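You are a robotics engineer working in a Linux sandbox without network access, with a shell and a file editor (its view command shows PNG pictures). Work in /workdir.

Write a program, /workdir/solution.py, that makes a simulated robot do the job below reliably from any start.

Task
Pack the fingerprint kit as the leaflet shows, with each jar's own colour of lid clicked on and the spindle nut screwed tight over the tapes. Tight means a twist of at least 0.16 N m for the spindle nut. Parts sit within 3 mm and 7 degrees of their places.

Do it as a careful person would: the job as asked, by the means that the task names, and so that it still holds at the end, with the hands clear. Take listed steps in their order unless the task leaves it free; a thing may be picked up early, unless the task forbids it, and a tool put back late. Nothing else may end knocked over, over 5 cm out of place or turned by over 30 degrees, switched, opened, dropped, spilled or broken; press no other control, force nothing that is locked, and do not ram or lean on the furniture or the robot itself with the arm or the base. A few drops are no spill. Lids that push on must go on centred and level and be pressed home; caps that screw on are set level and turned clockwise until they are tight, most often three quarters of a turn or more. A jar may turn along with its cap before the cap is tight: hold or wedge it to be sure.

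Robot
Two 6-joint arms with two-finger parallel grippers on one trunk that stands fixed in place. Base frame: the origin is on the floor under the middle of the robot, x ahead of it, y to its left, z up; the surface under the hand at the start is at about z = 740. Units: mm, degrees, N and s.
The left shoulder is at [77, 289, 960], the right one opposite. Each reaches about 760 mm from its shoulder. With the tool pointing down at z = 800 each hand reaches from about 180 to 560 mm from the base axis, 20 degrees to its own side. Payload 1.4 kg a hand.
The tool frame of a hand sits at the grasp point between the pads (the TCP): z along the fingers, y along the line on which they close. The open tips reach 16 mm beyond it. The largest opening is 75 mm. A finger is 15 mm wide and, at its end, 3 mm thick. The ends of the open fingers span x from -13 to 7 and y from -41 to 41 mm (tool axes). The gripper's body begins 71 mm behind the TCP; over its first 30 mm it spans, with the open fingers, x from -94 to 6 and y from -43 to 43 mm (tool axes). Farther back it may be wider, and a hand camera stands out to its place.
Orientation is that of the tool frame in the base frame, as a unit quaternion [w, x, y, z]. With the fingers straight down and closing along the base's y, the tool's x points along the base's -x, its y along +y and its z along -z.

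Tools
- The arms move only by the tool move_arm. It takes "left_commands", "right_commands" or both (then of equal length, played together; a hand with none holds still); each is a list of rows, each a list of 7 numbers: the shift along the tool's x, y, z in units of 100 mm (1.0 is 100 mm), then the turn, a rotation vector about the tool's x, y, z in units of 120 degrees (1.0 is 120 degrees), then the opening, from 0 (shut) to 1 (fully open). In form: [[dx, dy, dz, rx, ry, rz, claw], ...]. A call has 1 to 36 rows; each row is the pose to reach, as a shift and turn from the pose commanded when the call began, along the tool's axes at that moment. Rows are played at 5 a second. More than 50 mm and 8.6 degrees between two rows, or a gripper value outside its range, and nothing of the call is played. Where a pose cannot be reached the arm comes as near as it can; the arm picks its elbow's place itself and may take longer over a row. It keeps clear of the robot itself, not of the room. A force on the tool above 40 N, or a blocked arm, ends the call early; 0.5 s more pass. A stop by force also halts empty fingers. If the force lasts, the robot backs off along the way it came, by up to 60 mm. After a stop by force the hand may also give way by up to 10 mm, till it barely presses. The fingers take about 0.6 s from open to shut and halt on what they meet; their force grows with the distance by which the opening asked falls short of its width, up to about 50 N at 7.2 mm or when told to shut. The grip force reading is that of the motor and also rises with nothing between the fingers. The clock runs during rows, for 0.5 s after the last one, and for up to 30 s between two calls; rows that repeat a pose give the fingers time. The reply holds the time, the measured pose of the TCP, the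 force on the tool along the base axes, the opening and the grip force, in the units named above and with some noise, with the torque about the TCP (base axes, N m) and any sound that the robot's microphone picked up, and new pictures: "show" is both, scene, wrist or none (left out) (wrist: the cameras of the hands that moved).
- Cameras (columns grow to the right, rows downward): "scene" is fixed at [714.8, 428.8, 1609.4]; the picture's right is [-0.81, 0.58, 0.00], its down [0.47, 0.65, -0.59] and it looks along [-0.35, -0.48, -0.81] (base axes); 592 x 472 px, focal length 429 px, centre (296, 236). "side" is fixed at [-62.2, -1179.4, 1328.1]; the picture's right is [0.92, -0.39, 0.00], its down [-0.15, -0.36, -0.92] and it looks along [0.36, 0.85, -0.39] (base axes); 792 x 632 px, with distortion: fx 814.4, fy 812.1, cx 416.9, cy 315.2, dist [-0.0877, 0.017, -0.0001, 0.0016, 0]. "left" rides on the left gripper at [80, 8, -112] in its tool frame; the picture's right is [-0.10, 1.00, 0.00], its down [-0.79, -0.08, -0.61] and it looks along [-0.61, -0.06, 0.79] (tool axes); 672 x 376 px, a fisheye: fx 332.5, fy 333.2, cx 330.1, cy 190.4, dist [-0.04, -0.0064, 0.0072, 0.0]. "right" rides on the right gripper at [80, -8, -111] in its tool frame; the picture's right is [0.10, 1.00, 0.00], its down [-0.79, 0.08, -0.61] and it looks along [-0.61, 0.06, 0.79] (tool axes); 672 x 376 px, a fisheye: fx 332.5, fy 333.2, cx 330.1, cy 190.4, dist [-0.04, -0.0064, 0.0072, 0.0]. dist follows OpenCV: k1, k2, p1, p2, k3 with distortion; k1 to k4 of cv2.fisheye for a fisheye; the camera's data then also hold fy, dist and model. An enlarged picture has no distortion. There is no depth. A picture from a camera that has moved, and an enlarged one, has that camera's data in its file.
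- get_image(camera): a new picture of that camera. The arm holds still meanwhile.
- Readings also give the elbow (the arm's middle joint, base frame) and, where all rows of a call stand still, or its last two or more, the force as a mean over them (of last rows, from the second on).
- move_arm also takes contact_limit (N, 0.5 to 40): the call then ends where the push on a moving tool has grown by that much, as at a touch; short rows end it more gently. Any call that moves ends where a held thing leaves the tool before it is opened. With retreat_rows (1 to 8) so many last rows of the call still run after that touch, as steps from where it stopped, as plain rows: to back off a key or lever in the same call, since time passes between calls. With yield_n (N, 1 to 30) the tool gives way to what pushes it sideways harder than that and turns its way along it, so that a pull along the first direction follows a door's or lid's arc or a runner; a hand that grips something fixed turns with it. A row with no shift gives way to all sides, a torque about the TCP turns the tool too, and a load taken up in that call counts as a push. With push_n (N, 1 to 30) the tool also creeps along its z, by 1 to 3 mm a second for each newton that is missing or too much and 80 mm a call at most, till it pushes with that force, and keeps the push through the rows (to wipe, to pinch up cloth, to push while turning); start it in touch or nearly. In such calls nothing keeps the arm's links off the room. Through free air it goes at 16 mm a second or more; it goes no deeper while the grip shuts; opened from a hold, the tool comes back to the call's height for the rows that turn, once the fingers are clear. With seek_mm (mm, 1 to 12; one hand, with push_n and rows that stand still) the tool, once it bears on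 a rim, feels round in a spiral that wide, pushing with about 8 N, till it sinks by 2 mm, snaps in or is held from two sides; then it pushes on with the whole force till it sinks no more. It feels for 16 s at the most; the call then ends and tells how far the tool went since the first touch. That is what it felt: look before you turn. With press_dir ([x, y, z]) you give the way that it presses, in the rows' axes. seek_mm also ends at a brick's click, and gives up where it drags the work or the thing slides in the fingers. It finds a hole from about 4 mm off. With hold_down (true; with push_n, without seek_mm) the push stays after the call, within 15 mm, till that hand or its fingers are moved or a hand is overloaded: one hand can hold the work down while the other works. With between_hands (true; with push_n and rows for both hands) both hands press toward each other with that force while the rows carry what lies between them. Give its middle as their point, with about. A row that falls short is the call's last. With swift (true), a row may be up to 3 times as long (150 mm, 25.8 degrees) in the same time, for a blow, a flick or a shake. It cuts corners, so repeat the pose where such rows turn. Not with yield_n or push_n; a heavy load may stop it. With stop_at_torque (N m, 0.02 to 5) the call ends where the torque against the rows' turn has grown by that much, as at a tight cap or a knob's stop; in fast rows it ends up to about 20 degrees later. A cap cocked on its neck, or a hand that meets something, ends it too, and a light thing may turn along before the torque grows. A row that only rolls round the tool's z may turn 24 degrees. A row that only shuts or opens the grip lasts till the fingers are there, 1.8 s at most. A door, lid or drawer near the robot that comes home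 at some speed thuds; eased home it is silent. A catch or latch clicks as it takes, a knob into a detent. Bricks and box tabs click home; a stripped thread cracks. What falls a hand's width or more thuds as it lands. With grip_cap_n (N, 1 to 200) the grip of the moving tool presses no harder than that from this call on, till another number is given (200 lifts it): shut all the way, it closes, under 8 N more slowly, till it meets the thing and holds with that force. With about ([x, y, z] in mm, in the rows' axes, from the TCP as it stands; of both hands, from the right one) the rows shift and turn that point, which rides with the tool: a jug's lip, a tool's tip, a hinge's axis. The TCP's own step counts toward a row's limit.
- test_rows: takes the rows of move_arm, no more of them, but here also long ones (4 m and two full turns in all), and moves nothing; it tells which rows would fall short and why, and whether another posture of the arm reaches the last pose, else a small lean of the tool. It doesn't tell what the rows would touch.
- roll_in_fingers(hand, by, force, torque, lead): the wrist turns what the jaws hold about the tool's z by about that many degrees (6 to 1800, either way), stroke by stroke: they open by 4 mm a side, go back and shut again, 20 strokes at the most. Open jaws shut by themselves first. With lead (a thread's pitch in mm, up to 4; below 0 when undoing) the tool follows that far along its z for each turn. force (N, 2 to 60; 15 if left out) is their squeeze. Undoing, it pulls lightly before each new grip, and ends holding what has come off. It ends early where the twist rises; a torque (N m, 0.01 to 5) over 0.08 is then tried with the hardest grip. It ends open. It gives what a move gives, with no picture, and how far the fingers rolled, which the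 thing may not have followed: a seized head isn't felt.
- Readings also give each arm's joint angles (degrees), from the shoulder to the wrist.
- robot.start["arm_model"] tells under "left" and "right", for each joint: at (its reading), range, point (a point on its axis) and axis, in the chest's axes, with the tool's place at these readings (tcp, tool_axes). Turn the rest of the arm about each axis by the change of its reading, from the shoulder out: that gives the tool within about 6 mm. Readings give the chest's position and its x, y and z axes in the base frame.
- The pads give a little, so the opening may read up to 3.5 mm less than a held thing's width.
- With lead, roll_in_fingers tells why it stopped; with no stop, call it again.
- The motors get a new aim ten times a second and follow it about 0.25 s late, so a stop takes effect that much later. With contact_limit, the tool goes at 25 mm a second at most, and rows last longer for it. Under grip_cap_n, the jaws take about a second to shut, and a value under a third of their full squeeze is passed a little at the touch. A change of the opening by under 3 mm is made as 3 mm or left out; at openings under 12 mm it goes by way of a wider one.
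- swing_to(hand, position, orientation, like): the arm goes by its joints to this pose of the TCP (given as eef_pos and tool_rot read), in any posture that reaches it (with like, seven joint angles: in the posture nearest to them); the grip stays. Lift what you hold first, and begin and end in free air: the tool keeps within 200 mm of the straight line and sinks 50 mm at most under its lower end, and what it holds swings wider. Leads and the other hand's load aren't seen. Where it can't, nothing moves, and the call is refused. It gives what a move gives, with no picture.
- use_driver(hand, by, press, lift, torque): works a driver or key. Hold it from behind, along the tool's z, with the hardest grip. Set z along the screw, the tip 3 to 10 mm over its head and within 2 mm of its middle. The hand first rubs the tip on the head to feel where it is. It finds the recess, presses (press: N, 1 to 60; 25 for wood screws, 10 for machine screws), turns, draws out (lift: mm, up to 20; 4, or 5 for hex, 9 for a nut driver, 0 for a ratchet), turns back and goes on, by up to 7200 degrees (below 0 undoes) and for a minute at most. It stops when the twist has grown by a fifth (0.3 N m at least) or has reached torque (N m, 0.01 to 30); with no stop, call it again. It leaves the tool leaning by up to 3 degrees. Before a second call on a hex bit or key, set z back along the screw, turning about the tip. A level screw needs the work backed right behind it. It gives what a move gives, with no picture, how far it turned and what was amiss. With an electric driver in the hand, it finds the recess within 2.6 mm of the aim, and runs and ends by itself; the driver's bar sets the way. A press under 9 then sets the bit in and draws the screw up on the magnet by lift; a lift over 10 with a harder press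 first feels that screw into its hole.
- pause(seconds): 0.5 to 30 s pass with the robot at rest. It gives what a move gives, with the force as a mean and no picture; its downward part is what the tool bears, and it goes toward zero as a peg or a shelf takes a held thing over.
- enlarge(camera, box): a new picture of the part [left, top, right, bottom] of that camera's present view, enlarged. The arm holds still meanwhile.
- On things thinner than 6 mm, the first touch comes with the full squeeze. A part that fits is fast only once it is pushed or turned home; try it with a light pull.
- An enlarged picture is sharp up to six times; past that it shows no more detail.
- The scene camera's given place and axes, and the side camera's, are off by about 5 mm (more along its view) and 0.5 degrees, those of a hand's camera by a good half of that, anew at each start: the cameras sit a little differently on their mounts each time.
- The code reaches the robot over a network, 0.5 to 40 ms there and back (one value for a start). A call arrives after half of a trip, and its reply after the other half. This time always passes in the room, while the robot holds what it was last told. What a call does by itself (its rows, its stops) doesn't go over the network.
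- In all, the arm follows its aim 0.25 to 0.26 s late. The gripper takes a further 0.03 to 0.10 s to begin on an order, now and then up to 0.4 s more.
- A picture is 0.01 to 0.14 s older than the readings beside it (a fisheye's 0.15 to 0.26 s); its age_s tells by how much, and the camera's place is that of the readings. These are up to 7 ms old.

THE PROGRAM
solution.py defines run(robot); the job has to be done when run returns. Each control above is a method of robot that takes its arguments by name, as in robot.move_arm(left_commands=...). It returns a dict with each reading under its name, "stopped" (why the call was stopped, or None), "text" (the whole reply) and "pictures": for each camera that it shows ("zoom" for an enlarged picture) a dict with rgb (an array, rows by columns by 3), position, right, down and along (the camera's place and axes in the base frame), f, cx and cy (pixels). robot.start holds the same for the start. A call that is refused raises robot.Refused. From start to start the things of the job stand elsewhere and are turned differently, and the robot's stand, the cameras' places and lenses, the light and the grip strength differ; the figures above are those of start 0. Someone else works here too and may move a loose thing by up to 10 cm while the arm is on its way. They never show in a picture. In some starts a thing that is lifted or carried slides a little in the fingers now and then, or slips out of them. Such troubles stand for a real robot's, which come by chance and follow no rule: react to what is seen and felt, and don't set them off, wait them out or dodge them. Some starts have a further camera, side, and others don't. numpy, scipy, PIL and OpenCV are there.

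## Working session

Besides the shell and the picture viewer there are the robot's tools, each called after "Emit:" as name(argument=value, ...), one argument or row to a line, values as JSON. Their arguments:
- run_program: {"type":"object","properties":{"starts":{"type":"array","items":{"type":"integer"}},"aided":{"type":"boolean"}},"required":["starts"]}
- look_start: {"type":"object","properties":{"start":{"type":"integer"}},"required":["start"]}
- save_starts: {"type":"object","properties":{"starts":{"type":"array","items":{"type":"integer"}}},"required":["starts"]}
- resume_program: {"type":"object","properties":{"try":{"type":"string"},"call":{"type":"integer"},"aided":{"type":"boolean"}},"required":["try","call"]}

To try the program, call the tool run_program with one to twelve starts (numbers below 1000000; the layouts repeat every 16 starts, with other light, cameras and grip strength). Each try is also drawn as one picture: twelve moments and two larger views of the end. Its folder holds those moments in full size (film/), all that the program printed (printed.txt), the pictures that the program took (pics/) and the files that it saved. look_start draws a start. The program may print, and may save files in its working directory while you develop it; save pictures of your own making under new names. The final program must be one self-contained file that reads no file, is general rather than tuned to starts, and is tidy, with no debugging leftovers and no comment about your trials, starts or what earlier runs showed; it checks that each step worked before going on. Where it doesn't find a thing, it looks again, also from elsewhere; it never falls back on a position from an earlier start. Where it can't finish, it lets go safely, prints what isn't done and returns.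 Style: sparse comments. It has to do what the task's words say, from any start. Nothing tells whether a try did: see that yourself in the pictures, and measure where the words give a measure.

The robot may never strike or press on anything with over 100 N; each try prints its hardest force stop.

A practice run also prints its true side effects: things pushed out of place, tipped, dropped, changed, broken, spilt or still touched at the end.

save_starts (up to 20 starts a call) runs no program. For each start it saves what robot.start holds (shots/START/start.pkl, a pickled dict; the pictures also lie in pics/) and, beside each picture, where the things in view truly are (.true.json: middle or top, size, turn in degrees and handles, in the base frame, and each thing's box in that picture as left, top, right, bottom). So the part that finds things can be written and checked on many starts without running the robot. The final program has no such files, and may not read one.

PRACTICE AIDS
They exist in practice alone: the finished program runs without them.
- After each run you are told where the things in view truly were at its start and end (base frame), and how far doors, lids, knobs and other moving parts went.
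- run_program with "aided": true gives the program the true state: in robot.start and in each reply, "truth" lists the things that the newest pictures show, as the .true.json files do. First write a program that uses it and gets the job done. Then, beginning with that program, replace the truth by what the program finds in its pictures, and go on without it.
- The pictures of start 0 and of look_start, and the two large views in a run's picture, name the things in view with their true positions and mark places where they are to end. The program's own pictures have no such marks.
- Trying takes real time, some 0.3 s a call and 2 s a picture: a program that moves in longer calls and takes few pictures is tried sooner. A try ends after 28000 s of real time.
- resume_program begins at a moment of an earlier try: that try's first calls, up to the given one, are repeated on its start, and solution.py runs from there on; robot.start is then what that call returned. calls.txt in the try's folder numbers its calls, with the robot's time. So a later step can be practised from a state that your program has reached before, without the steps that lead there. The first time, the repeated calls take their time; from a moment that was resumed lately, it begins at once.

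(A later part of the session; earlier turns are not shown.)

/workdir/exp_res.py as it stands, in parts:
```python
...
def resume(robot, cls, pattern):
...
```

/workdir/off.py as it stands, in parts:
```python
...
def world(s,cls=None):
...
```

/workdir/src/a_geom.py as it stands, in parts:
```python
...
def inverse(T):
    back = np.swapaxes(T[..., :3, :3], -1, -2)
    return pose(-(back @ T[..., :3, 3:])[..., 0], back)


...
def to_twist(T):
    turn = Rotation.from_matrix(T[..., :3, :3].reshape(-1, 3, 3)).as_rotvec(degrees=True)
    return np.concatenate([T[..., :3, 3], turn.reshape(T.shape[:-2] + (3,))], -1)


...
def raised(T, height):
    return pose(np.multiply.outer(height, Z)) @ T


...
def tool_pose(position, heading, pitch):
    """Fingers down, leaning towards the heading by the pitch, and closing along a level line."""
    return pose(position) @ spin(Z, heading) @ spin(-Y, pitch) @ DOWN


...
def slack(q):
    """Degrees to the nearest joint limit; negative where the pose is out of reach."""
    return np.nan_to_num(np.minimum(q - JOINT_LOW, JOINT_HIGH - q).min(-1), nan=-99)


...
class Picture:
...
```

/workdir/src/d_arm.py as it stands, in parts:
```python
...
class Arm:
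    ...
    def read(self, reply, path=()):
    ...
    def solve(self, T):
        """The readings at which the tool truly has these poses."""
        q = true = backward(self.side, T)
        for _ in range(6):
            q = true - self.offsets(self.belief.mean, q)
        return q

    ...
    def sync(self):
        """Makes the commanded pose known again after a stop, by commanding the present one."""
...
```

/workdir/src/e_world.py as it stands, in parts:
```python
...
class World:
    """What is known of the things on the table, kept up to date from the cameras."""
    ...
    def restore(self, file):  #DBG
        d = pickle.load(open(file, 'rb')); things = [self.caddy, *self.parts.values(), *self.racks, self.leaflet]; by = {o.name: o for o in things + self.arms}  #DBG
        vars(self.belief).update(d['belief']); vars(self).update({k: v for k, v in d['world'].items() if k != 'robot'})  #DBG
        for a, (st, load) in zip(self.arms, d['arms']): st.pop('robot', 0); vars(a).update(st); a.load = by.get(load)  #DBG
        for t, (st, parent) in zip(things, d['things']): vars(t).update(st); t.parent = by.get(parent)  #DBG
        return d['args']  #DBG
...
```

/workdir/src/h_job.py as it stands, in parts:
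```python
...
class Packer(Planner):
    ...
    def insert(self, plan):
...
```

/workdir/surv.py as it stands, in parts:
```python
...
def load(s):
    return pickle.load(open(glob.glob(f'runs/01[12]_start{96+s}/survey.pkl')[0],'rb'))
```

```bash
cd /workdir; cat src/a_geom.py src/b_shapes.py; cat mk.sh pt.sh lg.sh st.py sh.py exp_res.py ed.py
```

```text
"""Packs the fingerprint kit. Units are mm, degrees, N and s; poses are 4x4 matrices."""
from collections import namedtuple

import cv2
import numpy as np
from numpy.linalg import norm
from scipy.spatial.transform import Rotation

TABLE, DECK = 740.0, 774.0
SIDES = {'left': 1, 'right': -1}
X, Y, Z = np.eye(3)


class Failure(Exception):
    pass
import time, pickle, os  #DBG
np.set_printoptions(suppress=True, precision=2, linewidth=220)  #DBG
def log(*a):  #DBG
    with open('log.txt', 'a') as f: print(*['%.2f' % v if isinstance(v, (float, np.floating)) else v for v in a], file=f)  #DBG


# ---------------------------------------------------------------- geometry

def unit(v):
    return v / np.maximum(norm(v, axis=-1, keepdims=True), 1e-9)


def rotation(vector):
    v = np.radians(vector)
    angle = norm(v, axis=-1)[..., None, None]
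    k = np.cross(np.eye(3), v[..., None, :])
    return np.eye(3) + np.sinc(angle / np.pi) * k + 0.5 * np.sinc(angle / (2 * np.pi)) ** 2 * (k @ k)


def pose(position=(0, 0, 0), turn=np.eye(3)):
    position = np.asarray(position, float)
    T = np.zeros(np.broadcast_shapes(position.shape[:-1], turn.shape[:-2]) + (4, 4))
    T[..., :3, :3], T[..., :3, 3], T[..., 3, 3] = turn, position, 1
    return T


def spin(axis, angle):
    return pose(turn=rotation(np.multiply.outer(angle, axis)))


def inverse(T):
    back = np.swapaxes(T[..., :3, :3], -1, -2)
    return pose(-(back @ T[..., :3, 3:])[..., 0], back)


def from_twist(d):
    return pose(d[..., :3], rotation(d[..., 3:]))


def to_twist(T):
    turn = Rotation.from_matrix(T[..., :3, :3].reshape(-1, 3, 3)).as_rotvec(degrees=True)
    return np.concatenate([T[..., :3, 3], turn.reshape(T.shape[:-2] + (3,))], -1)


def apply(T, points):
    return points @ np.swapaxes(T[..., :3, :3], -1, -2) + T[..., None, :3, 3]


def locus(T, point):
    return T[:3, :3] @ point + T[:3, 3]


def raised(T, height):
    return pose(np.multiply.outer(height, Z)) @ T


def yaw_of(T):
    return np.degrees(np.arctan2(T[..., 1, 0], T[..., 0, 0]))


def lean_of(T):
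    return np.degrees(np.arccos(np.clip(T[..., 2, 2], -1, 1)))


def wrap(angle, period=360):
    return (angle + period / 2) % period - period / 2


def circle(count):
    angle = (np.arange(count) + 0.5) * 2 * np.pi / count
    return np.stack([np.cos(angle), np.sin(angle), 0 * angle], -1)


def between(a, b, count):
    return np.add(a, np.multiply.outer((np.arange(count) + 0.5) / count, np.subtract(b, a)))


def easing(count):
    pace = np.cumsum(np.minimum(1, 0.4 * np.minimum(np.arange(count) + 1, count - np.arange(count))))
    return pace / pace[-1]


def grid(*axes):
    return np.stack(np.meshgrid(*axes, indexing='ij'), -1).reshape(-1, len(axes)).astype(float)


# ---------------------------------------------------------------- kinematics

DOWN = pose(turn=np.diag([-1.0, 1.0, -1.0]))
JOINT_POINTS = np.array([(0, 0, 0), (20, 0, 0), (20, 0, 264), (265, 0, 324), (265, 0, 250), (265, 0, 250)], float)
JOINT_ZERO = np.array([0, 0, 90, 90, 90, 0], float)
JOINT_LOW = np.array([-110, -60, 22, -86, 15, -116], float)
JOINT_HIGH = np.array([110, 110, 165, 86, 165, 116], float)


def tool_pose(position, heading, pitch):
    """Fingers down, leaning towards the heading by the pitch, and closing along a level line."""
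    return pose(position) @ spin(Z, heading) @ spin(-Y, pitch) @ DOWN


def shoulder(side):
    return np.array([60.0, 300.0 * side, 960.0])


def joint_axes(side):
    return np.array([-side * Z, Y, Y, Y, side * X, side * Z])


def links(side, q):
    """The frames of the six links, each at its joint, and that of the tool."""
    turns = rotation((q - JOINT_ZERO)[..., None] * joint_axes(side))
    frames, T = [], pose(shoulder(side))
    for i, offset in enumerate(np.diff(JOINT_POINTS, axis=0, prepend=0)):
        T = T @ pose(offset, turns[..., i, :, :])
        frames.append(T)
    return frames + [T @ pose([-44, 0, -166.3]) @ DOWN]


def forward(side, q):
    return links(side, q)[-1]


def jacobian(side, q):
    """Columns: the tool's shift and turn, in base axes, for one radian of each joint."""
    *frames, tool = links(side, q)
    axes = np.array([T[:3, :3] @ axis for T, axis in zip(frames, joint_axes(side))])
    return np.vstack([np.cross(axes, tool[:3, 3] - np.array(frames)[:, :3, 3]).T, axes.T])


def backward(side, T):
    """Joint angles for tool poses; NaN where the arm is too short."""
    wrist = T[..., :3, 3] - 166.3 * T[..., :3, 2] - 44 * T[..., :3, 0] - shoulder(side)
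    swing = np.arctan2(wrist[..., 1], wrist[..., 0])
    R = spin(-Z, np.degrees(swing)) @ T @ DOWN
    tip = np.arctan2(R[..., 0, 2], R[..., 2, 2])
    out = np.hypot(wrist[..., 0], wrist[..., 1]) - 20 + 74 * np.sin(tip)
    up = wrist[..., 2] + 74 * np.cos(tip)
    upper, lower = 264, np.hypot(245, 60)
    cosine = (out ** 2 + up ** 2 - upper ** 2 - lower ** 2) / (2 * upper * lower)
    bend = np.arccos(np.where(abs(cosine) <= 1, cosine, np.nan))
    q2 = np.arctan2(out, up) - np.arctan2(lower * np.sin(bend), upper + lower * np.cos(bend))
    q3 = bend + np.arctan2(60, 245)
    q5 = np.pi / 2 - side * np.arcsin(np.clip(R[..., 1, 2], -1, 1))
    q6 = side * np.arctan2(R[..., 1, 0], R[..., 1, 1])
    return np.degrees(np.stack([-side * swing, q2, q3, tip - q2 - q3 + np.pi, q5, q6], -1))


def slack(q):
    """Degrees to the nearest joint limit; negative where the pose is out of reach."""
    return np.nan_to_num(np.minimum(q - JOINT_LOW, JOINT_HIGH - q).min(-1), nan=-99)


# ---------------------------------------------------------------- pictures

class Picture:
    def __init__(self, data):
        self.rgb = data['rgb']
        self.size = np.array(self.rgb.shape[1::-1])
        u, _, vt = np.linalg.svd(np.array([data['right'], data['down'], data['along']], float).T)
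        self.nominal = pose(data['position'], u @ vt)
        self.focal = np.array([data['f'], data.get('fy', data['f'])], float)
        self.centre = np.array([data['cx'], data['cy']]) - 0.5
        self.fisheye = data.get('model') == 'fisheye'
        self.dist = np.resize(np.r_[data.get('dist', []), np.zeros(5)], 5)
        self.linear = cv2.GaussianBlur((self.rgb.astype(np.float32) / 100) ** 1.8, (0, 0), 0.7)

    def project(self, points):
        xy, depth, k = points[..., :2], points[..., 2:], self.dist
        if self.fisheye:
            angle = np.arctan2(norm(xy, axis=-1, keepdims=True), depth)
            m = unit(xy) * angle * np.polyval([k[3], k[2], k[1], k[0], 1], angle ** 2)
        else:
            m = np.clip(xy / np.maximum(depth, 1e-3), -3, 3)
            r2 = np.minimum((m ** 2).sum(-1, keepdims=True), 1.5)
            skew = 2 * m * (m @ k[[3, 2]])[..., None] + r2 * k[[3, 2]]
            m = m * np.polyval([k[4], k[1], k[0], 1], r2) + skew
        return m * self.focal + self.centre

    def holds(self, pixels, margin=3):
        return ((pixels > margin) & (pixels < self.size - 1 - margin)).all(-1)


def sample(image, pixels):
    flat = pixels.reshape(-1, 2).astype(np.float32)
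    rows = np.resize(flat, (len(flat) // 1024 + 1, 1024, 2))
    values = cv2.remap(image, rows, None, cv2.INTER_LINEAR, borderMode=cv2.BORDER_REPLICATE)
    return values.reshape((-1,) + image.shape[2:])[:len(flat)].reshape(pixels.shape[:-1] + image.shape[2:])
from a_geom import *
#MAIN


# ---------------------------------------------------------------- shapes

class Shape:
    """Edges for fitting to pictures, and upright boxes and cylinders for occlusion and collision."""

    def __init__(self):
        self.edges = np.zeros((0, 3, 3))  # point, tangent, direction towards the darker side (or zero)
        self.rods = np.zeros((0, 11))     # point on the axis, axis, free side (or zero), radius, taper
        self.solids = np.zeros((0, 7))    # centre, half sizes, round or not
        self.cores = np.zeros((0, 7))

    def line(self, a, b, spacing=4, dark=(0, 0, 0)):
        points = between(a, b, int(norm(np.subtract(b, a)) / spacing) + 1)
        rows = np.stack(np.broadcast_arrays(points, unit(np.subtract(b, a, dtype=float)), dark), 1)
        self.edges = np.vstack([self.edges, rows])
        return self

    def ring(self, radius, z, at=(0, 0), dark=False):
        out = circle(int(12 + 1.4 * radius))
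        rows = np.stack([radius * out + [*at, z], np.cross(Z, out), -out * dark], 1)
        self.edges = np.vstack([self.edges, rows])
        return self

    def rod(self, a, b, r0, r1, free=(0, 0, 0)):
        length = norm(np.subtract(b, a))
        ends = [[*end, *np.subtract(b, a) / length, *free, radius, (r1 - r0) / length] for end, radius in ((a, r0), (b, r1))]
        self.rods = np.vstack([self.rods, between(*ends, int(length / 3) + 1)])
        return self

    def solid(self, centre, half, is_round=False, core=None):
        self.solids = np.vstack([self.solids, [*centre, *half, is_round]])
        if core is not None:
            self.cores = np.vstack([self.cores, [*centre, *np.subtract(core, 0.3), is_round]])
        return self

    def lathe(self, profile, rings, at=(0, 0)):
        for (r0, z0), (r1, z1) in zip(profile, profile[1:]):
            if z1 - z0 > 3:
                self.rod((*at, z0), (*at, z1), r0, r1)
            if z1 > z0:
                wide, slim, half = max(r0, r1), min(r0, r1), (z1 - z0) / 2
                self.solid((*at, z0 + half), (wide, wide, half), True, (slim, slim, half + 0.25))
        for radius, z in rings:
            self.ring(radius, z, at)
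        return self

    def box(self, low, high, bevel=0.0, spacing=4):
        low, high = np.add(low, bevel), np.subtract(high, bevel)
        corners = grid(*zip(low, high))
        for i, j in grid(range(8), range(8)).astype(int):
            if i < j and (corners[i] != corners[j]).sum() == 1:
                step = 2 * unit(corners[j] - corners[i])
                if bevel:
                    free = unit(np.sign((corners[i] + corners[j] - low - high).round(3)))
                    self.rod(corners[i] + step, corners[j] - step, bevel, bevel, free)
                else:
                    self.line(corners[i] + step, corners[j] - step, spacing)
        half = (high - low) / 2
        return self.solid(low + half, half + bevel, core=half + 0.7 * bevel)

    @property
    def spheres(self):
        return np.vstack([np.pad(self.edges[::3, 0], ((0, 0), (0, 1))), self.rods[::3, [0, 1, 2, 9]]])

    def outline(self, eye):
        centre, axis, free, radius, taper = np.hsplit(self.rods, [3, 6, 9, 10])
        along = ((eye - centre) * axis).sum(1, keepdims=True)
        across = eye - centre - along * axis
        cosine = (radius + taper * along) / np.maximum(norm(across, axis=1, keepdims=True), 1e-6)
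        rows = [self.edges]
        for sign in (1, -1):
            out = cosine * unit(across) + sign * np.sqrt(np.maximum(1 - cosine ** 2, 0)) * np.cross(axis, unit(across))
            exists = (abs(cosine[:, 0]) < 1) & (((out - 0.7 * free) * free).sum(1) >= 0)
            rows.append(np.stack([centre + radius * out, axis + taper * out, 0 * out], 1)[exists])
        rows = np.vstack(rows)
        return rows[~Solids([(pose(), self.cores)]).hide(eye, rows[:, 0])]


class Solids:
    def __init__(self, groups):
        groups = [(T, rows) for T, rows in groups if len(rows)]
        self.frames = np.vstack([np.zeros((0, 4, 4))] + [T @ pose(rows[:, :3]) for T, rows in groups])
        rows = np.vstack([np.zeros((0, 7))] + [rows for _, rows in groups])
        self.half, self.is_round = rows[:, 3:6], rows[:, 6] > 0

    def hide(self, eye, points, margin=0.0):
        """Which points lie behind or inside a solid."""
        frames = inverse(self.frames)
        start = apply(frames, np.atleast_2d(eye))
        way = apply(frames, points) - start + 1e-9
        half = (self.half + [margin, margin, 0])[:, None]
        t0, t1 = (-half - start) / way, (half - start) / way
        near, far = np.minimum(t0, t1).max(-1), np.maximum(t0, t1).min(-1)
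        a, b = (way[..., :2] ** 2).sum(-1), (way * start)[..., :2].sum(-1)
        root = np.sqrt(np.maximum(b * b - a * ((start[..., :2] ** 2).sum(-1) - half[..., 0] ** 2), 0))
        near = np.where(self.is_round[:, None], np.maximum(near, (-b - root) / a), near)
        far = np.where(self.is_round[:, None], np.minimum(far, (-b + root) / a), far)
        return ((near < far) & (near < 1) & (far > 0)).any(0)

    def distance(self, points, limit=60.0):
        flat = points.reshape(-1, 3)
        best = np.full(len(flat), float(limit))
        for T, half, is_round in zip(self.frames, self.half, self.is_round):
            near = np.flatnonzero((abs(flat - T[:3, 3]) < abs(T[:3, :3]) @ half + limit).all(1))
            local = abs((flat[near] - T[:3, 3]) @ T[:3, :3])
            if is_round:
                local[:, 0], local[:, 1] = np.hypot(local[:, 0], local[:, 1]), -1e3
            gap = local - half
            best[near] = np.minimum(best[near], norm(np.maximum(gap, 0), axis=1) + np.minimum(gap.max(1), 0))
        return best.reshape(points.shape[:-1])


def caddy_shape():
    shape = Shape().box((-170, -80, TABLE - DECK), (170, 80, 0), spacing=7)
    shape.edges = shape.edges[shape.edges[:, 0, 2] > TABLE - DECK + 1]
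    for x, radius in ((-140, 6.75), (-98, 6.75), (-56, 6.75), (-5, 12.75), (53, 19.75)):
        shape.ring(radius, 0, (x, 42), dark=True)
    shape.ring(27, 0, (-125, -40), dark=True).ring(27, 0, (-60, -40)).ring(27, 0, (5, -40))
    shape.ring(22.8, 0, (-60, -40), dark=True)
    for x, sign in grid((66, 104, 142), (1, -1)):
        shape.line((x + sign * 8.75, -67, 0), (x + sign * 8.75, -13, 0), dark=-sign * X)
        shape.line((x - 7, sign * 28.75 - 40, 0), (x + 7, sign * 28.75 - 40, 0), dark=-sign * Y)
    return shape.lathe([(12, 0), (12, 47), (9, 50), (3, 50), (3, 61.3), (2.3, 62)], [(12, 47), (9, 50), (2.3, 62)], (125, 40))


def finger_shape(opening):
    outer = [(6.5, 2.5, 13.3), (6.9, 3.6, 5.9), (6.7, 5.2, -3.2), (7.1, 6.8, -13), (7.7, 8.9, -19.5), (7.8, 12.5, -28.4),
             (8.2, 19.7, -46.4)]
    inner = [(-1.8, 0, 15.8), (-4.7, -0.2, 14.8), (-12.3, -0.2, 7), (-17.7, -0.1, 0.9), (-27, 0.4, -9.6), (-41.3, 1.4, -25.7)]
    slices = [(-8, 3, 11, 16), (-15, 4, 4, 11), (-24, 5.5, -6, 4), (-37, 9, -20, -6), (-55, 16, -38, -20), (-94, 23, -71, -38)]
    shape = Shape().solid((-42, 0, -86), (52, 45, 15))
    for sign in (1, -1):
        for line in (outer, inner) if opening > 30 else (outer,):
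            points = np.add(line, opening / 2 * Y) * [1, sign, 1]
                shape.line(a, b, 2.5)
        for back, thick, low, high in slices:
            centre = ((back + 7.5) / 2, sign * (opening + thick) / 2, (low + high) / 2)
            shape.solid(centre, ((7.5 - back) / 2, thick / 2, (high - low) / 2))
    return shape


CADDY = caddy_shape()
JAR = Shape().lathe([(21, 0), (21, 36), (18, 36), (18, 45), (17, 46)], [(21, 1.5), (21, 23), (21, 35.7), (18, 45), (15.9, 46)])
LID = Shape().lathe([(22.4, 0), (22.4, 13), (21, 15)], [(22.4, 0), (21, 15)])
CARD = Shape().box((-8, -28, 0), (8, 28, 66), bevel=1.3)
TAPE = Shape().lathe([(27, 0), (27, 24)], [(27, 0), (27, 24), (14.7, 24), (12.9, 24)])
NUT = Shape().lathe([(18, 0), (18, 16), (16, 18)], [(18, 0), (16, 18)])
TORCH = Shape().lathe([(11.9, 0), (11.9, 62), (14.4, 68), (14.4, 86)], [(11.9, 1), (14.4, 86), (12, 86)])
LOUPE = Shape().lathe([(19, 0), (19, 26), (16, 29), (16, 44)], [(19, 1.4), (19, 26), (16, 44), (12.9, 44)])
BRUSH = Shape().lathe([(6, 0), (6, 82), (6.5, 82), (6.5, 98), (7, 98), (9.5, 113), (12, 128), (12, 128.2), (8, 134)],
                      [(6, 1), (6.5, 82), (7, 98), (12, 128), (8, 134)])
WAND = Shape().lathe([(6, 0), (6, 82), (7.9, 82), (7.9, 101), (7, 102)], [(6, 1), (7.9, 82), (7, 102)])
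BRUSH_RACK = Shape().box((-80, -25, 0), (80, 25, 26))
CARD_RACK = Shape().box((-75, -40, 0), (75, 40, 22))
LEAFLET = Shape().box((0, -109, 0), (2, 311, 300), spacing=12).box((-0.2, -73, 11), (0, 73, 80), spacing=7)
LEAFLET.solid((60, 101, 150), (58, 200, 150))
FURNITURE = Shape().solid((500, 0, TABLE - 50), (600, 1500, 50)).solid((40, 0, 830), (120, 430, 30))
FURNITURE.solid((0, 0, 1200), (45, 45, 400), True).solid((60, 300, 920), (50, 50, 70), True).solid((60, -300, 920), (50, 50, 70), True)
#!/bin/bash
# mk.sh [-f] files... : concatenates into solution.py; -f strips the #DBG lines
python3 - "$@" <<'P'
import sys
files=sys.argv[1:];final=files[0]=='-f';out=''
for f in files[final:]:
    s=open(f).read()
    if '#MAIN\n' in s: s=s.split('#MAIN\n',1)[1]
    out+=s
if final: out=''.join(l for l in out.splitlines(True) if '#DBG' not in l)
compile(out,'solution.py','exec')
open('solution.py','w').write(out)
P
#!/bin/bash
# pt.sh run_start 'part' [-v] : the log of one part
f=runs/$1/log.txt
if [ "$3" = -v ]; then awk -v p="===== $2" 'index($0,"=====")==1{on=index($0,p)==1} on' $f | grep -v "REPLY {'stops so\|^direct" | grep -v '^      ' --line-buffered -e XXXX | cut -c1-150 >/dev/null
awk -v p="===== $2" -v n="$2" 'index($0,"=====")==1{on=index($0,p)==1} on && (substr($0,1,6)!="      " || index($0,n) || index($0," caddy "))' $f | grep -v "REPLY {'stops so\|^direct" | cut -c1-140
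else awk -v p="===== $2" 'index($0,"=====")==1{on=index($0,p)==1} on' $f | grep -v "^      \|REPLY {'stops so\|^direct\|^   shot\|^found\|travel" | cut -c1-150; fi
#!/bin/bash
# lg.sh run_start [pattern] : log without per-fit lines
sed -n '/=====/,$p' runs/$1/log.txt | grep -v '^      \|^   shot\|^direct\|^found\|^leaflet' | cut -c1-190
import sys,re,glob
# st.py run : one line per part and start
for d in sorted(glob.glob('runs/%s_start*'%sys.argv[1]),key=lambda s:int(s.split('start')[1])):
    if len(sys.argv)>2 and d.split('start')[1] not in sys.argv[2:]: continue
    print('##',d[5:]);cur=None;out=[]
    for l in open(d+'/log.txt'):
        if l.startswith('====='):
            cur=[' '.join(l.split()[1:-1])];out.append(cur)
        elif cur is None: continue
        elif l.startswith('plan'):
            m=re.search(r'([\d.]+) (left|right) Grip\(width=([\d.]+).*pitch (-?\d+)',l);cur.append('%s%s/%.0f%s%s'%(m[2][0].upper(),m[4],float(m[1]),'e' if m[3]=='56' else '','' if 'site None' in l else '>'))
        elif l.startswith('  RIM'): cur.append('RIM')
        elif 'NOT SEEN' in l: cur.append('ns')
        elif 'since the first touch' in l: cur.append('seek')
        elif l.startswith('FAILURE'): cur.append('F(%s)'%l.split(cur[0])[1].strip()[:24])
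        elif l.startswith('strokes'): cur.append('strokes '+' '.join(l.split()[i] for i in (2,4,-1)))
        elif 'snap' in l and 'REPLY' in l: cur.append('snap')
        elif 'REPLY' in l and 'stopped' not in l and 'heard' not in l: pass
        elif 'REPLY' in l: cur.append('<%s>'%re.sub(r'stopped in row \d+ \(\w+ hand\): ','',l.split("': '")[1])[:26] if "': '" in l else '<?>')
    for c in out:
        r=[]
        for x in c[1:]:
            if r and r[-1][0]==x: r[-1][1]+=1
            else: r.append([x,1])
        s=' '.join(x+('*%d'%n if n>1 else '') for x,n in r)
        if len(r)>1+('lid' in c[0]) or '-a' in sys.argv: print('  ',c[0]+':',s[:330])
import sys,cv2,numpy as np
# sh.py run cols shot... : montage of overlay pictures
run,cols=sys.argv[1],int(sys.argv[2]);ims=[]
for n in sys.argv[3:]:
    im=cv2.imread('runs/%s/s%03d.jpg'%(run,int(n)))
    if im is None: continue
    if im.shape[1]==1008: im=im[:470,180:830]
    else: im=cv2.resize(im,None,fx=470/im.shape[0],fy=470/im.shape[0],interpolation=cv2.INTER_AREA);im=np.pad(im,((0,0),(0,max(0,650-im.shape[1])),(0,0)))[:470,:650]
    im=im.copy();cv2.putText(im,n,(5,20),0,0.7,(0,255,255),2);ims.append(im)
while len(ims)%cols: ims.append(0*ims[0])
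cv2.imwrite('v/m.png',np.vstack([np.hstack(ims[i:i+cols]) for i in range(0,len(ims),cols)]))
#MAIN


def resume(robot, cls, pattern):
    import glob
    start = dict(robot.start); start['pictures'] = {}
    for name in ('scene', 'side'):
        try: start['pictures'][name] = robot.get_image(camera=name)['pictures'][name]
        except robot.Refused: pass
    class R:
        def __getattr__(s, k): return getattr(robot, k)
    r = R(); r.start = start
    w = cls(r)
    here = np.r_[start['left_eef_pos'], start['right_eef_pos']]
    best = None
    for f in glob.glob('/workdir/runs/' + pattern):
        d = pickle.load(open(f, 'rb'))
        e = norm(np.concatenate([forward(s, a[0]['q'])[:3, 3] for s, a in zip((1, -1), d['arms'])]) - here) + abs(max(float(a[0].get('clock', 0)) for a in d['arms']) - start['clock'])
        if best is None or e < best[0]: best = e, f
    log('===== resume', best)
    return w, w.restore(best[1])
def sub(f,a,b,n=1):
    f='src/'+f if not f.startswith(('src','exp')) else f
    s=open(f).read(); assert a in s,(f,a); open(f,'w').write(s.replace(a,b) if n==0 else s.replace(a,b,n))
```

```bash
cd /workdir; python3 st.py 032; ./pt.sh 032_start118 'black jar' -v | head -60; head -30 runs/032_start118/calls.txt | cut -c1-200
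```

```text
## 032_start112
   red jar: L15/8 F(it is not where it was s) L20/10
   spindle nut: R25/6 strokes right 40.00 132.00 <the torque grew by the amo>*2
   outer brush: L-0/0 RIM*5
## 032_start113
   red lid: L10/9 RIM*3 snap
   white cards: R30/6 RIM
   ink box: R30/6 RIM*2
   lower tape: R-5/5 F(it is not where it was s) R-5/5
   upper tape: R-0/3 F(it is not where it was s) R-5/3
   spindle nut: R10/4 strokes right -0.00 192.00 <the torque grew by the amo>*2
   loupe: R5/1 F(the caddy is not where i)
   outer brush: L45/9 RIM
## 032_start114
   white cards: R10/2 F(it does not sit right) R-10/0
   black cards: R15/3 RIM*2 F(it does not sit right) R-0/0 RIM F(it does not sit right) R-0/1 F(its place is out of reac)*3 R-0/1 RIM*4 F(it does not sit right) R-0/0 F(it is not where it was s)
   ink box: R10/2 RIM F(it does not sit right) R-0/1 RIM
   upper tape: R30/7 <the force on the tool pass>
   spindle nut: R10/5 strokes right 10.00 192.00 <the torque grew by the amo>*2
   outer brush: L20/3 RIM*6
## 032_start115
   ink box: R-0/1 RIM
   spindle nut: R35/8 strokes right -5.00 192.00 <the torque grew by the amo>*2
   torch: R-5/0 F(the way there is blocked)*2 R-5/0
   loupe: R-0/2 F(it is not where it was s) R-0/2 F(it is not where it was s) R-0/2 F(it is not where it was s) R-0/2 F(it is not where it was s) R-0/2 F(it is not where it was s) R-0/2 F(it is not where it was s) R-0/2 F(it is not where it was s) R-0/2 F(it is not where it was s)
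   outer brush: L5/0 RIM
   wand: L-5/2 F(it did not stay in its p) R30/4 F(it is not where it was s) R25/4 F(it is not where it was s) R-5/3 F(it is not where it was s) R30/4 F(it is not where it was s) R30/4 F(it is not where it was s) R20/3 F(it is not where it was s) R25/4 F(it is not where it was s)
## 032_start116
   black jar: R-5/8 F(it is not where it was s) R-5/8
   black lid: R10/10 RIM snap
   white lid: L30/13 RIM snap
   red lid: R15/11 RIM snap
   white cards: R25/4 RIM
   spindle nut: R15/6 strokes left -0.00 192.00 <the torque grew by the amo>*2
   torch: R-5/1 RIM*3 F(it does not sit right) R-0/0
   loupe: R10/3 F(its place is out of reac)*2 <the force on the tool pass> R10/3
   outer brush: L40/8 RIM
   inner brush: L35/6 RIM
## 032_start117
   white lid: R30/13 RIM snap
   red lid: L40/15 <the force on the tool pass> F(the arm was stopped on i) L40/15 <the force on the tool pass> F(the arm was stopped on i) L40/15 snap
   white cards: R50/13 F(it is not where it was s) R50/13 F(it is not where it was s) R50/13 F(it is not where it was s) R50/13 F(it is not where it was s) R50/13 F(it is not where it was s) R50/13 F(it is not where it was s) R50/13 F(it is not where it was s) R50/13 F(it is not where it was s)
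   ink box: R-5/15e> L30/6
   spindle nut: R50/16 strokes left 20.00 156.00 <the torque grew by the amo>*2
   torch: R25/4 RIM*2
   outer brush: L50/10 F(it is not where it was s) L50/10 F(it is not where it was s) L50/10 F(it is not where it was s) L50/10 F(it is not where it was s) L50/10 F(it is not where it was s) L50/10 F(it is not where it was s) L50/10 F(it is not where it was s) L50/10 F(it is not where it was s)
   inner brush: L45/8 F(it is not where it was s) L45/8 F(it is not where it was s) L45/8 F(it is not where it was s) L45/8 F(it is not where it was s) L45/8 F(it is not where it was s) L45/8 F(it is not where it was s) L45/8 F(it is not where it was s) L45/8 F(it is not where it was s)
## 032_start118
   black jar: L-10/8 F(it is not where it was s) F(row 1 steps farther than)*10
## 032_start119
   black lid: R-5/10 RIM snap
   spindle nut: R-0/4 strokes right -0.00 192.00 <the torque grew by the amo>*2
   torch: R35/6 RIM*2
   outer brush: L40/8 RIM*4
===== black jar 0.53
      scene caddy NO share 0.31 n 147 of 377 sur 2.00 [35.23 11.98 13.75 -0.22 -0.48  1.36]
      side caddy NO share 0.30 n 209 of 687 sur 1.08 [-13.51  -3.27   1.73   0.19   0.1    1.46]
      scene caddy NO share 0.27 n 125 of 376 sur 2.57 [42.97 -0.02 -1.92  0.54 -0.79  1.34]
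      scene caddy NO share 0.24 n 108 of 377 sur 2.54 [45.56 -1.23 -4.6   0.36 -0.34  1.13]
      side caddy NO share 0.29 n 199 of 682 sur 1.03 [-13.01  -2.77   1.29   0.2    0.11   1.38]
      side caddy NO share 0.32 n 222 of 687 sur 1.05 [-13.15  -2.93   1.12   0.22   0.1    1.36]
      scene caddy ok share 0.84 n 228 of 329 sur 1.54 [25.27  6.37 -9.8  -0.3  -0.46  0.7 ]
      side caddy ok share 0.87 n 600 of 691 sur 1.02 [13.41  3.18  1.43 -0.15 -0.1   1.4 ]
      scene caddy ok share 0.95 n 260 of 328 sur 1.45 [ 25.     6.48 -10.44  -0.24  -0.45   0.78]
      scene caddy ok share 0.95 n 260 of 329 sur 1.44 [ 24.92   6.56 -10.49  -0.24  -0.42   0.82]
      side caddy ok share 0.96 n 655 of 686 sur 0.95 [12.76  2.74  1.04 -0.14 -0.09  1.37]
      side caddy ok share 0.96 n 660 of 691 sur 0.98 [12.92  2.89  0.89 -0.17 -0.09  1.37]
      scene caddy NO share 0.11 n 78 of 679 sur 1.06 [  9.2  -16.04   3.86  -0.23   0.03  -1.57]
      side caddy NO share 0.11 n 78 of 677 sur 2.68 [  7.76 -48.82  -3.19  -0.61   0.14  -4.2 ]
      scene caddy NO share 0.18 n 31 of 48 sur 2.70 [-29.97 -19.99  15.45  -0.39   0.8    8.4 ]
      side caddy NO share 0.14 n 63 of 300 sur 2.89 [  2.58 -51.04  -3.2   -0.6    0.24  -6.42]
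      scene caddy NO share 0.13 n 90 of 678 sur 1.75 [-10.47  27.38   1.1    0.35   0.11   5.41]
      side caddy NO share 0.12 n 80 of 681 sur 1.33 [-0.99 16.04  0.76  0.23 -0.05  5.23]
      scene caddy NO share 0.25 n 44 of 123 sur 2.81 [-32.8   48.46  -1.96   0.68   0.53   1.02]
      side caddy NO share 0.14 n 57 of 324 sur 1.67 [-8.8  30.92  2.18  0.31  0.26 -0.83]
      scene caddy NO share 0.19 n 56 of 281 sur 2.60 [-30.82  32.64 -26.87   0.65   0.84   1.67]
      side caddy NO share 0.16 n 112 of 687 sur 1.51 [-5.33 29.71  2.24  0.43  0.12 -2.19]
      scene caddy NO share 0.17 n 46 of 263 sur 0.89 [ 3.4   4.38 -3.68 -0.    0.22  2.76]
      scene caddy NO share 0.15 n 44 of 281 sur 4.61 [-12.91  59.23 -50.47   1.35   1.29  -0.11]
      side caddy NO share 0.16 n 98 of 572 sur 2.54 [18.49  9.74  7.55 -0.16 -0.46 10.75]
      side caddy NO share 0.17 n 114 of 687 sur 2.31 [19.44  7.1   9.68  0.28 -0.38  9.98]
      scene caddy NO share 0.27 n 79 of 210 sur 4.51 [-16.88 -81.53   8.59  -0.98   1.03  -1.13]
      side caddy NO share 0.17 n 115 of 690 sur 1.76 [ 12.09 -22.24   6.83  -0.37   0.05   6.15]
      scene caddy ok share 0.96 n 262 of 189 sur 6.20 [-66.41 -29.16 -12.2   -0.24  -0.3   21.87]
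      scene caddy NO share 0.25 n 69 of 210 sur 3.98 [-48.52 -58.22 -13.39  -0.69   0.     6.83]
      side caddy NO share 0.14 n 84 of 581 sur 1.69 [ 11.09 -22.2    7.2   -0.38   0.15   5.26]
      side caddy NO share 0.15 n 102 of 690 sur 2.30 [ 17.22 -18.06  14.71  -0.66   0.18   5.84]
      scene caddy NO share 0.24 n 105 of 571 sur 3.24 [ -8.37  66.66 -19.47   0.92   0.24   1.59]
      side caddy NO share 0.28 n 192 of 688 sur 2.07 [-36.94  -5.58  -4.88   0.05   0.44   0.1 ]
      scene caddy NO share 0.30 n 137 of 571 sur 3.53 [  6.01  49.08 -39.62   1.42   0.45  -1.76]
      scene caddy NO share 0.24 n 107 of 421 sur 2.60 [-54.01 -12.47 -13.78   0.08   0.64  -0.76]
      side caddy NO share 0.26 n 178 of 688 sur 2.60 [-42.63  -6.38   0.88  -0.04   0.2   -0.13]
      side caddy NO share 0.26 n 150 of 504 sur 2.66 [-43.35  -6.63   1.25  -0.01   0.21  -0.15]
      scene caddy NO share 0.42 n 158 of 551 sur 2.90 [ 61.22  14.17 -15.79  -0.01  -0.98  -1.16]
      side caddy NO share 0.25 n 169 of 688 sur 2.10 [ 28.89   2.24 -20.03  -0.24  -0.98   0.21]
      scene caddy NO share 0.37 n 137 of 551 sur 2.94 [ 63.17  12.5  -13.92  -0.09  -0.81  -1.03]
      scene caddy NO share 0.29 n 103 of 470 sur 3.29 [69.78  5.15 -9.98  0.13 -0.92 -3.84]
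      side caddy NO share 0.29 n 201 of 688 sur 3.16 [43.6   5.05 -6.49 -0.4  -0.93  0.03]
      side caddy NO share 0.24 n 158 of 572 sur 2.49 [ 24.42   0.76 -25.98  -0.23  -1.21   0.08]
      side caddy ok share 0.96 n 655 of 686 sur 0.95 [12.76  2.74  1.04 -0.14 -0.09  1.37]
   shot 1 t 6.90
caddy 609.51 [378.6  -20.44 774.  ] False
      scene caddy ok share 0.84 n 228 of 320 sur 1.47 [ 16.39   2.28 -10.47  -0.36  -0.37  -0.65]
   shot 2 t 6.90
      side caddy ok share 0.88 n 608 of 690 sur 0.71 [ 0.15  0.06  0.13  0.   -0.    0.  ]
   shot 3 t 6.90
      scene caddy ok share 0.95 n 299 of 315 sur 1.34 [ 0.03 -0.32  0.21  0.06 -0.08  0.05]
   shot 4 t 6.90
      scene caddy ok share 0.96 n 308 of 321 sur 0.40 [ 0.06 -0.12  0.14  0.02  0.    0.  ]
   shot 5 t 6.90
      side caddy ok share 0.96 n 654 of 679 sur 0.28 [ 0.02 -0.01  0.03 -0.01 -0.    0.  ]
   shot 6 t 6.90
      side caddy ok share 0.95 n 657 of 690 sur 1.06 [ 0.06  0.03  0.01 -0.01  0.    0.  ]
   shot 7 t 6.90
1 0.8 s swing_to
2 1.6 s swing_to
3 4.3 s move_arm
4 6.9 s move_arm
5 6.9 s get_image
6 7.0 s get_image
7 7.0 s enlarge
8 7.1 s enlarge
9 7.1 s enlarge
10 7.2 s enlarge
11 29.8 s move_arm
12 29.9 s get_image
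13 32.5 s move_arm
14 32.6 s get_image
15 35.4 s move_arm
16 35.4 s get_image
17 39.1 s move_arm
18 39.1 s get_image
19 45.5 s move_arm
20 45.5 s get_image
21 48.8 s move_arm
22 48.9 s get_image
23 52.6 s move_arm
24 52.6 s get_image
25 56.5 s move_arm
26 56.6 s get_image
27 59.1 s move_arm
28 61.9 s move_arm
29 61.9 s get_image
30 64.6 s move_armgrep: ^      : No such file or directory
```

```bash
cd /workdir; sed -i '/XXXX/c\if [ "$3" = -v ]; then' pt.sh; cat pt.sh; sed -n '/^plan black jar/,$p' runs/032_start118/log.txt | head -70 | cut -c1-220; sed -n '30,90p' runs/032_start118/calls.txt | tr '\n' ';'; cat runs/032_start118/printed.txt | head -8 | cut -c1-500; ls runs/032_start118
```

```text
#!/bin/bash
# pt.sh run_start 'part' [-v] : the log of one part
f=runs/$1/log.txt
if [ "$3" = -v ]; then
awk -v p="===== $2" -v n="$2" 'index($0,"=====")==1{on=index($0,p)==1} on && (substr($0,1,6)!="      " || index($0,n) || index($0," caddy "))' $f | grep -v "REPLY {'stops so\|^direct" | cut -c1-140
else awk -v p="===== $2" 'index($0,"=====")==1{on=index($0,p)==1} on' $f | grep -v "^      \|REPLY {'stops so\|^direct\|^   shot\|^found\|travel" | cut -c1-150; fi
plan black jar 7.73 left Grip(width=42, tips=25, heading=None) pitch -10.00 heading -36.00 site None q [ 43.49  20.96 133.98  34.25  86.98   9.34]
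  travel left [193.84 161.69 831.82] via 906.82 800.00 short 2.00
      left caddy ok share 0.68 n 108 of 159 sur 2.69 [ 2.33  0.01 -0.06 -0.08 -0.23 -0.06]
      left caddy ok share 0.71 n 113 of 159 sur 2.27 [ 3.21  1.21 -1.31  0.08 -0.3   0.03]
      left black jar NO share 0.43 n 77 of 177 sur 3.34 [ 1.31 -0.38 -1.62 -0.07 -0.1  -0.14]
      left black jar NO share 0.39 n 70 of 177 sur 2.03 [ 1.43 -0.45 -1.15 -0.09 -0.11 -0.01]
   shot 36 t 109.50
FAILURE black jar it is not where it was seen
FAILURE black jar row 1 steps farther than a row can; nothing moved
FAILURE black jar row 1 steps farther than a row can; nothing moved
FAILURE black jar row 1 steps farther than a row can; nothing moved
FAILURE black jar row 1 steps farther than a row can; nothing moved
FAILURE black jar row 1 steps farther than a row can; nothing moved
FAILURE black jar row 1 steps farther than a row can; nothing moved
FAILURE black jar row 1 steps farther than a row can; nothing moved
FAILURE black jar row 1 steps farther than a row can; nothing moved
FAILURE black jar row 1 steps farther than a row can; nothing moved
FAILURE black jar row 1 steps farther than a row can; nothing moved
===== white jar 38.90
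FAILURE white jar row 1 steps farther than a row can; nothing moved
FAILURE white jar row 1 steps farther than a row can; nothing moved
FAILURE white jar row 1 steps farther than a row can; nothing moved
FAILURE white jar row 1 steps farther than a row can; nothing moved
FAILURE white jar row 1 steps farther than a row can; nothing moved
FAILURE white jar row 1 steps farther than a row can; nothing moved
FAILURE white jar row 1 steps farther than a row can; nothing moved
FAILURE white jar row 1 steps farther than a row can; nothing moved
FAILURE white jar row 1 steps farther than a row can; nothing moved
FAILURE white jar row 1 steps farther than a row can; nothing moved
FAILURE white jar row 1 steps farther than a row can; nothing moved
===== red jar 39.07
FAILURE red jar row 1 steps farther than a row can; nothing moved
FAILURE red jar row 1 steps farther than a row can; nothing moved
FAILURE red jar row 1 steps farther than a row can; nothing moved
FAILURE red jar row 1 steps farther than a row can; nothing moved
FAILURE red jar row 1 steps farther than a row can; nothing moved
FAILURE red jar row 1 steps farther than a row can; nothing moved
FAILURE red jar row 1 steps farther than a row can; nothing moved
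FAILURE red jar row 1 steps farther than a row can; nothing moved
FAILURE red jar row 1 steps farther than a row can; nothing moved
FAILURE red jar row 1 steps farther than a row can; nothing moved
FAILURE red jar row 1 steps farther than a row can; nothing moved
===== black lid 39.24
FAILURE black lid row 1 steps farther than a row can; nothing moved
FAILURE black lid row 1 steps farther than a row can; nothing moved
FAILURE black lid row 1 steps farther than a row can; nothing moved
===== white lid 39.29
FAILURE white lid row 1 steps farther than a row can; nothing moved
FAILURE white lid row 1 steps farther than a row can; nothing moved
FAILURE white lid row 1 steps farther than a row can; nothing moved
===== red lid 39.34
FAILURE red lid row 1 steps farther than a row can; nothing moved
FAILURE red lid row 1 steps farther than a row can; nothing moved
FAILURE red lid row 1 steps farther than a row can; nothing moved
===== white cards 39.38
FAILURE white cards row 1 steps farther than a row can; nothing moved
FAILURE white cards row 1 steps farther than a row can; nothing moved
FAILURE white cards row 1 steps farther than a row can; nothing moved
FAILURE white cards row 1 steps farther than a row can; nothing moved
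FAILURE white cards row 1 steps farther than a row can; nothing moved
FAILURE white cards row 1 steps farther than a row can; nothing moved
FAILURE white cards row 1 steps farther than a row can; nothing moved
FAILURE white cards row 1 steps farther than a row can; nothing moved
FAILURE white cards row 1 steps farther than a row can; nothing moved
FAILURE white cards row 1 steps farther than a row can; nothing moved
FAILURE white cards row 1 steps farther than a row can; nothing moved
===== black cards 39.54
FAILURE black cards row 1 steps farther than a row can; nothing moved
FAILURE black cards row 1 steps farther than a row can; nothing moved
FAILURE black cards row 1 steps farther than a row can; nothing moved
30 64.6 s move_arm;31 64.7 s get_image;32 67.4 s move_arm;33 67.5 s get_image;34 71.2 s move_arm;35 71.2 s get_image;36 77.6 s move_arm;37 77.6 s get_image;38 80.9 s move_arm;39 80.9 s get_image;40 84.7 s move_arm;41 84.7 s get_image;42 88.7 s move_arm;43 88.7 s get_image;44 91.3 s move_arm;45 109.5 s move_arm;46 109.5 s get_image;47 110.9 s move_arm;48 112.3 s move_arm;49 113.5 s move_arm;50 114.7 s move_arm;51 115.9 s move_arm;52 117.1 s move_arm;53 118.2 s move_arm;54 119.4 s move_arm;55 120.6 s move_arm;56 121.8 s move_arm;57 123.0 s move_arm;58 124.2 s move_arm;59 125.4 s move_arm;60 126.6 s move_arm;61 127.8 s move_arm;62 129.0 s move_arm;63 130.2 s move_arm;64 131.4 s move_arm;65 132.6 s move_arm;66 133.8 s move_arm;67 135.0 s move_arm;68 136.2 s move_arm;69 137.3 s move_arm;70 138.5 s move_arm;71 139.7 s move_arm;72 140.9 s move_arm;73 142.1 s move_arm;74 143.3 s move_arm;75 144.5 s move_arm;76 145.7 s move_arm;77 146.9 s move_arm;78 148.1 s move_arm;79 149.3 s move_arm;80 150.5 s move_arm;81 151.7 s move_arm;82 152.9 s move_arm;83 154.1 s move_arm;84 155.3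 s move_arm;85 156.5 s move_arm;86 157.7 s move_arm;87 158.8 s move_arm;88 160.0 s move_arm;89 161.2 s move_arm;90 162.4 s move_arm;black jar: it is not where it was seen
black jar: row 1 steps farther than a row can; nothing moved
black jar: row 1 steps farther than a row can; nothing moved
black jar: row 1 steps farther than a row can; nothing moved
black jar: row 1 steps farther than a row can; nothing moved
black jar: row 1 steps farther than a row can; nothing moved
black jar: row 1 steps farther than a row can; nothing moved
black jar: row 1 steps farther than a row can; nothing moved
calls.txt
d036.pkl
film
film.png
fits.pkl
log.txt
pics
printed.txt
s001.jpg
s002.jpg
s003.jpg
s004.jpg
s005.jpg
s006.jpg
s007.jpg
s008.jpg
s009.jpg
s010.jpg
s011.jpg
s012.jpg
s013.jpg
s014.jpg
s015.jpg
s016.jpg
s017.jpg
s018.jpg
s019.jpg
s020.jpg
s021.jpg
s022.jpg
s023.jpg
s024.jpg
s025.jpg
s026.jpg
s027.jpg
s028.jpg
s029.jpg
s030.jpg
s031.jpg
s032.jpg
s033.jpg
s034.jpg
s035.jpg
s036.jpg
solution.py
```

```bash
cd /workdir; cat t16.py; cat off.py; cat > t17.py <<'E'
import sys; sys.path.insert(0,'src')
from h_job import *
import offl
w=offl.world('032_start118','d036.pkl')
a=w.arms[0]
print(a.q, a.aim, a.solve(a.pose), a.pose)
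poses = raised(a.pose, np.arange(60, 0, -5))
print(a.solve(poses), slack(a.solve(poses)))
E
python3 sh.py 032_start118 1 36
```

```text
import sys;sys.path.insert(0,'src')
from h_job import *
import json
from PIL import Image
class R:
    def __init__(s,n): s.start=pickle.load(open(f'shots/{n}/start.pkl','rb'))
w=Packer(R(0));name,T0=w.restore('runs/028_start0/d099.pkl')
arm=w.arms[1];part=w.parts['spindle nut']
print(T0, inverse(part.pose)@arm.pose)
print(moved(inverse(part.pose)@arm.pose,hand_spheres(-1,34))[:8])
import sys,os
from surv import *
from h_job import *
import a_geom,time
class R:
    def __init__(s,n): s.start=pickle.load(open(f'shots/{n}/start.pkl','rb'))
class Cam:
    def __init__(s,v):s.T=v['T'];s.name=v['src']
    def camera(s,x,p):return s.T+0*x[...,:1,None]
World.save=lambda *a:0
def world(s,cls=None):
    w=(cls or Packer)(R(s));d=load(s);t=d['truth'][0]
    w.caddy.put(pose([*t['centre'][:2],DECK])@spin(Z,t['yaw']),[.1]*6)
    for a in w.arms:a.q=PARKED.copy()
    f=f'v/world{s}.pkl'
    if not os.path.exists(f):
        V=[View(Picture(v['data']),v['T'],Solids([(pose(),FURNITURE.solids[1:]),(v['tool'],finger_shape(v['width']).solids)] if v['tool'] is not None else w.robot_solids(None))) for v in d['views'] if v['tag']!='start']
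        w.find_all(V,[(Cam(v),Picture(v['data'])) for v in d['views'] if v['src'] in('scene','side')]);pickle.dump(({t.name:t.pose for t in w.things()},w.tabletop),open(f,'wb'))
    P,w.tabletop=pickle.load(open(f,'rb'))
    for t in [*w.parts.values(),*w.racks,w.leaflet]:
        if t.name in P:t.put(P[t.name],[.1]*6)
        else: print('missing',t.name)
    TT=np.array([t['centre'][:2] for t in d['truth']])
    bad=[p.name for p in w.parts.values() if p.known and p.name not in('red lid','spindle nut') and norm(TT-p.pose[:2,3],axis=1).min()>7]
    if bad:print('BAD',bad)
    return w
if __name__=='__main__':
  for s in map(int,sys.argv[1:]):
    w=world(s);t0=time.time();line=''
    for p in w.parts.values():
        line+=' '+''.join(x[0] if i==0 and ' ' in p.name else x[:3] for i,x in enumerate(p.name.split()))+':'
        try:
          for k in range(3):
            pl=w.plan(p);line+='%s%.0f/%.0f'%(pl.arm.name[0].upper(),np.degrees(np.arcsin(-pl.grasp[2,0])),pl.cost)
            if pl.site is None:break
            p.put(pl.site,[.1]*6);line+='>'
        except Failure as e: line+='FAIL'
        p.put(w.caddy.pose@p.seat,[.1]*6)
    print(s,line,'%.0fs'%(time.time()-t0))
```

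View /workdir/v/m.png

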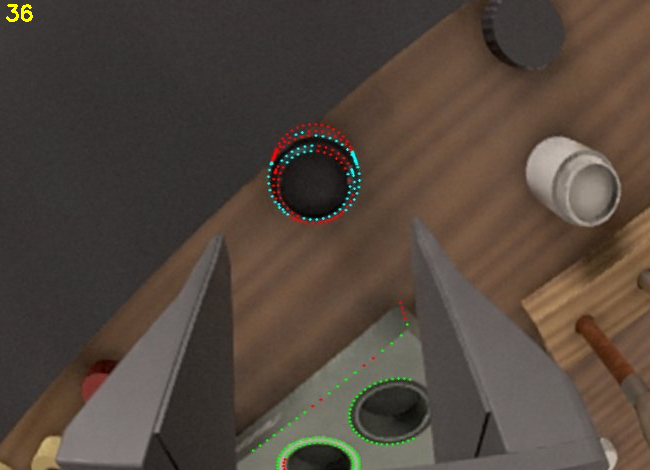

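```bash
cd /workdir; ls runs/032_start118/pics | tail -8; cat runs/032_start118/pics/$(ls runs/032_start118/pics | grep json | tail -1); ls shots; cat > offl.py <<'E'
import sys; sys.path.insert(0,'/workdir/src')
from h_job import *
import a_geom, e_world, d_arm, f_survey, g_plan, h_job, json, glob
from PIL import Image
def plog(*a): print(*['%.2f' % v if isinstance(v, (float, np.floating)) else v for v in a])
def verbose(on=True):
    for m in (a_geom, e_world, d_arm, f_survey, g_plan, h_job): m.log = plog if on else (lambda *a: 0)
class R:
    class Refused(Exception): pass
    def __init__(s, n): s.start = pickle.load(open(f'/workdir/shots/{n}/start.pkl', 'rb'))
def load_pic(f):
    d = json.load(open(f[:-4] + '.json')); d['rgb'] = np.array(Image.open(f).convert('RGB')); return Picture(d)
def pics(run): return sorted(glob.glob(f'/workdir/runs/{run}/pics/*.png'))
def world(run, dump, cls=None):
    r = R(0); side = any('side' in f for f in pics(run))
    if not side: r.start['pictures'].pop('side')
    w = (cls or Packer)(r); w.args = w.restore(f'/workdir/runs/{run}/{dump}')
    World.save = lambda s, source, picture: cv2.imwrite('/workdir/v/o.png', picture.drawn) if hasattr(picture, 'drawn') else 0
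    verbose(); return w
E
python3 t17.py
```

```text
048_right.json
048_right.png
051_right.json
051_right.png
053_right.json
053_right.png
058_left.json
058_left.png
{"position": [143.9, 199.1, 999.8], "right": [0.6385, 0.769, -0.0301], "down": [0.6896, -0.5543, 0.4659], "along": [0.3417, -0.3182, -0.8843], "f": 332.5, "cx": 330.1, "cy": 190.4, "fy": 333.2, "dist": [-0.04, -0.0064, 0.0072, 0.0], "model": "fisheye", "age_s": 0.221}0
1
10
1000
11
12
123456
13
14
15
16
17
18
19
2
20
21
22
23
24
25
26
27
28
29
3
30
31
4
5
5001
6
7
77777
8
9
[ 43.31   6.96 124.63  57.8   87.     9.21] [ 43.44  12.44 130.27  46.34  86.92   9.7 ] [ 43.31   6.96 124.63  57.8   87.     9.21] [[ -0.8    0.59  -0.14 193.89]
 [  0.58   0.81   0.11 162.19]
 [  0.18   0.    -0.98 876.15]
 [  0.     0.     0.     1.  ]]
[[ 43.2    2.1  115.25  72.03  87.02   9.1 ]
 [ 43.21   2.38 116.14  70.87  87.02   9.11]
 [ 43.22   2.68 117.01  69.7   87.02   9.12]
 [ 43.23   3.   117.86  68.53  87.01   9.13]
 [ 43.24   3.35 118.69  67.36  87.01   9.14]
 [ 43.25   3.71 119.5   66.18  87.01   9.15]
 [ 43.25   4.11 120.29  65.    87.01   9.15]
 [ 43.26   4.52 121.06  63.81  87.01   9.16]
 [ 43.27   4.96 121.81  62.62  87.01   9.17]
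 [ 43.28   5.43 122.55  61.42  87.     9.18]
 [ 43.29   5.91 123.26  60.22  87.     9.19]
 [ 43.3    6.43 123.96  59.01  87.     9.2 ]] [13.97 15.13 16.3  17.47 18.64 19.82 21.   22.19 23.38 24.58 25.78 26.99]
```

```bash
cd /workdir; cat > exp_a.py <<'E'
#MAIN


def run(robot):
    w, args = resume(robot, Packer, '032_start118/d*.pkl')
    arm = w.arms[0]
    print({k: v for k, v in robot.start.items() if k not in ('pictures', 'arm_model')})
    arm.read(robot.start); arm.synced = False; arm.sync()
    def test(T):
        rows = np.c_[to_twist(inverse(arm.command) @ T[None]) / np.repeat([100, 120], 3), [54 / 75]]
        return robot.test_rows(left_commands=rows.tolist())
    for x in (230, 210, 200, 190):
        r = test(tool_pose([x, 162, 790], -36, -10))
        print(x, {k: v for k, v in r.items() if k != 'pictures'})
E
./mk.sh src/[a-h]*.py exp_res.py exp_a.py
```

```text
(no output)
```

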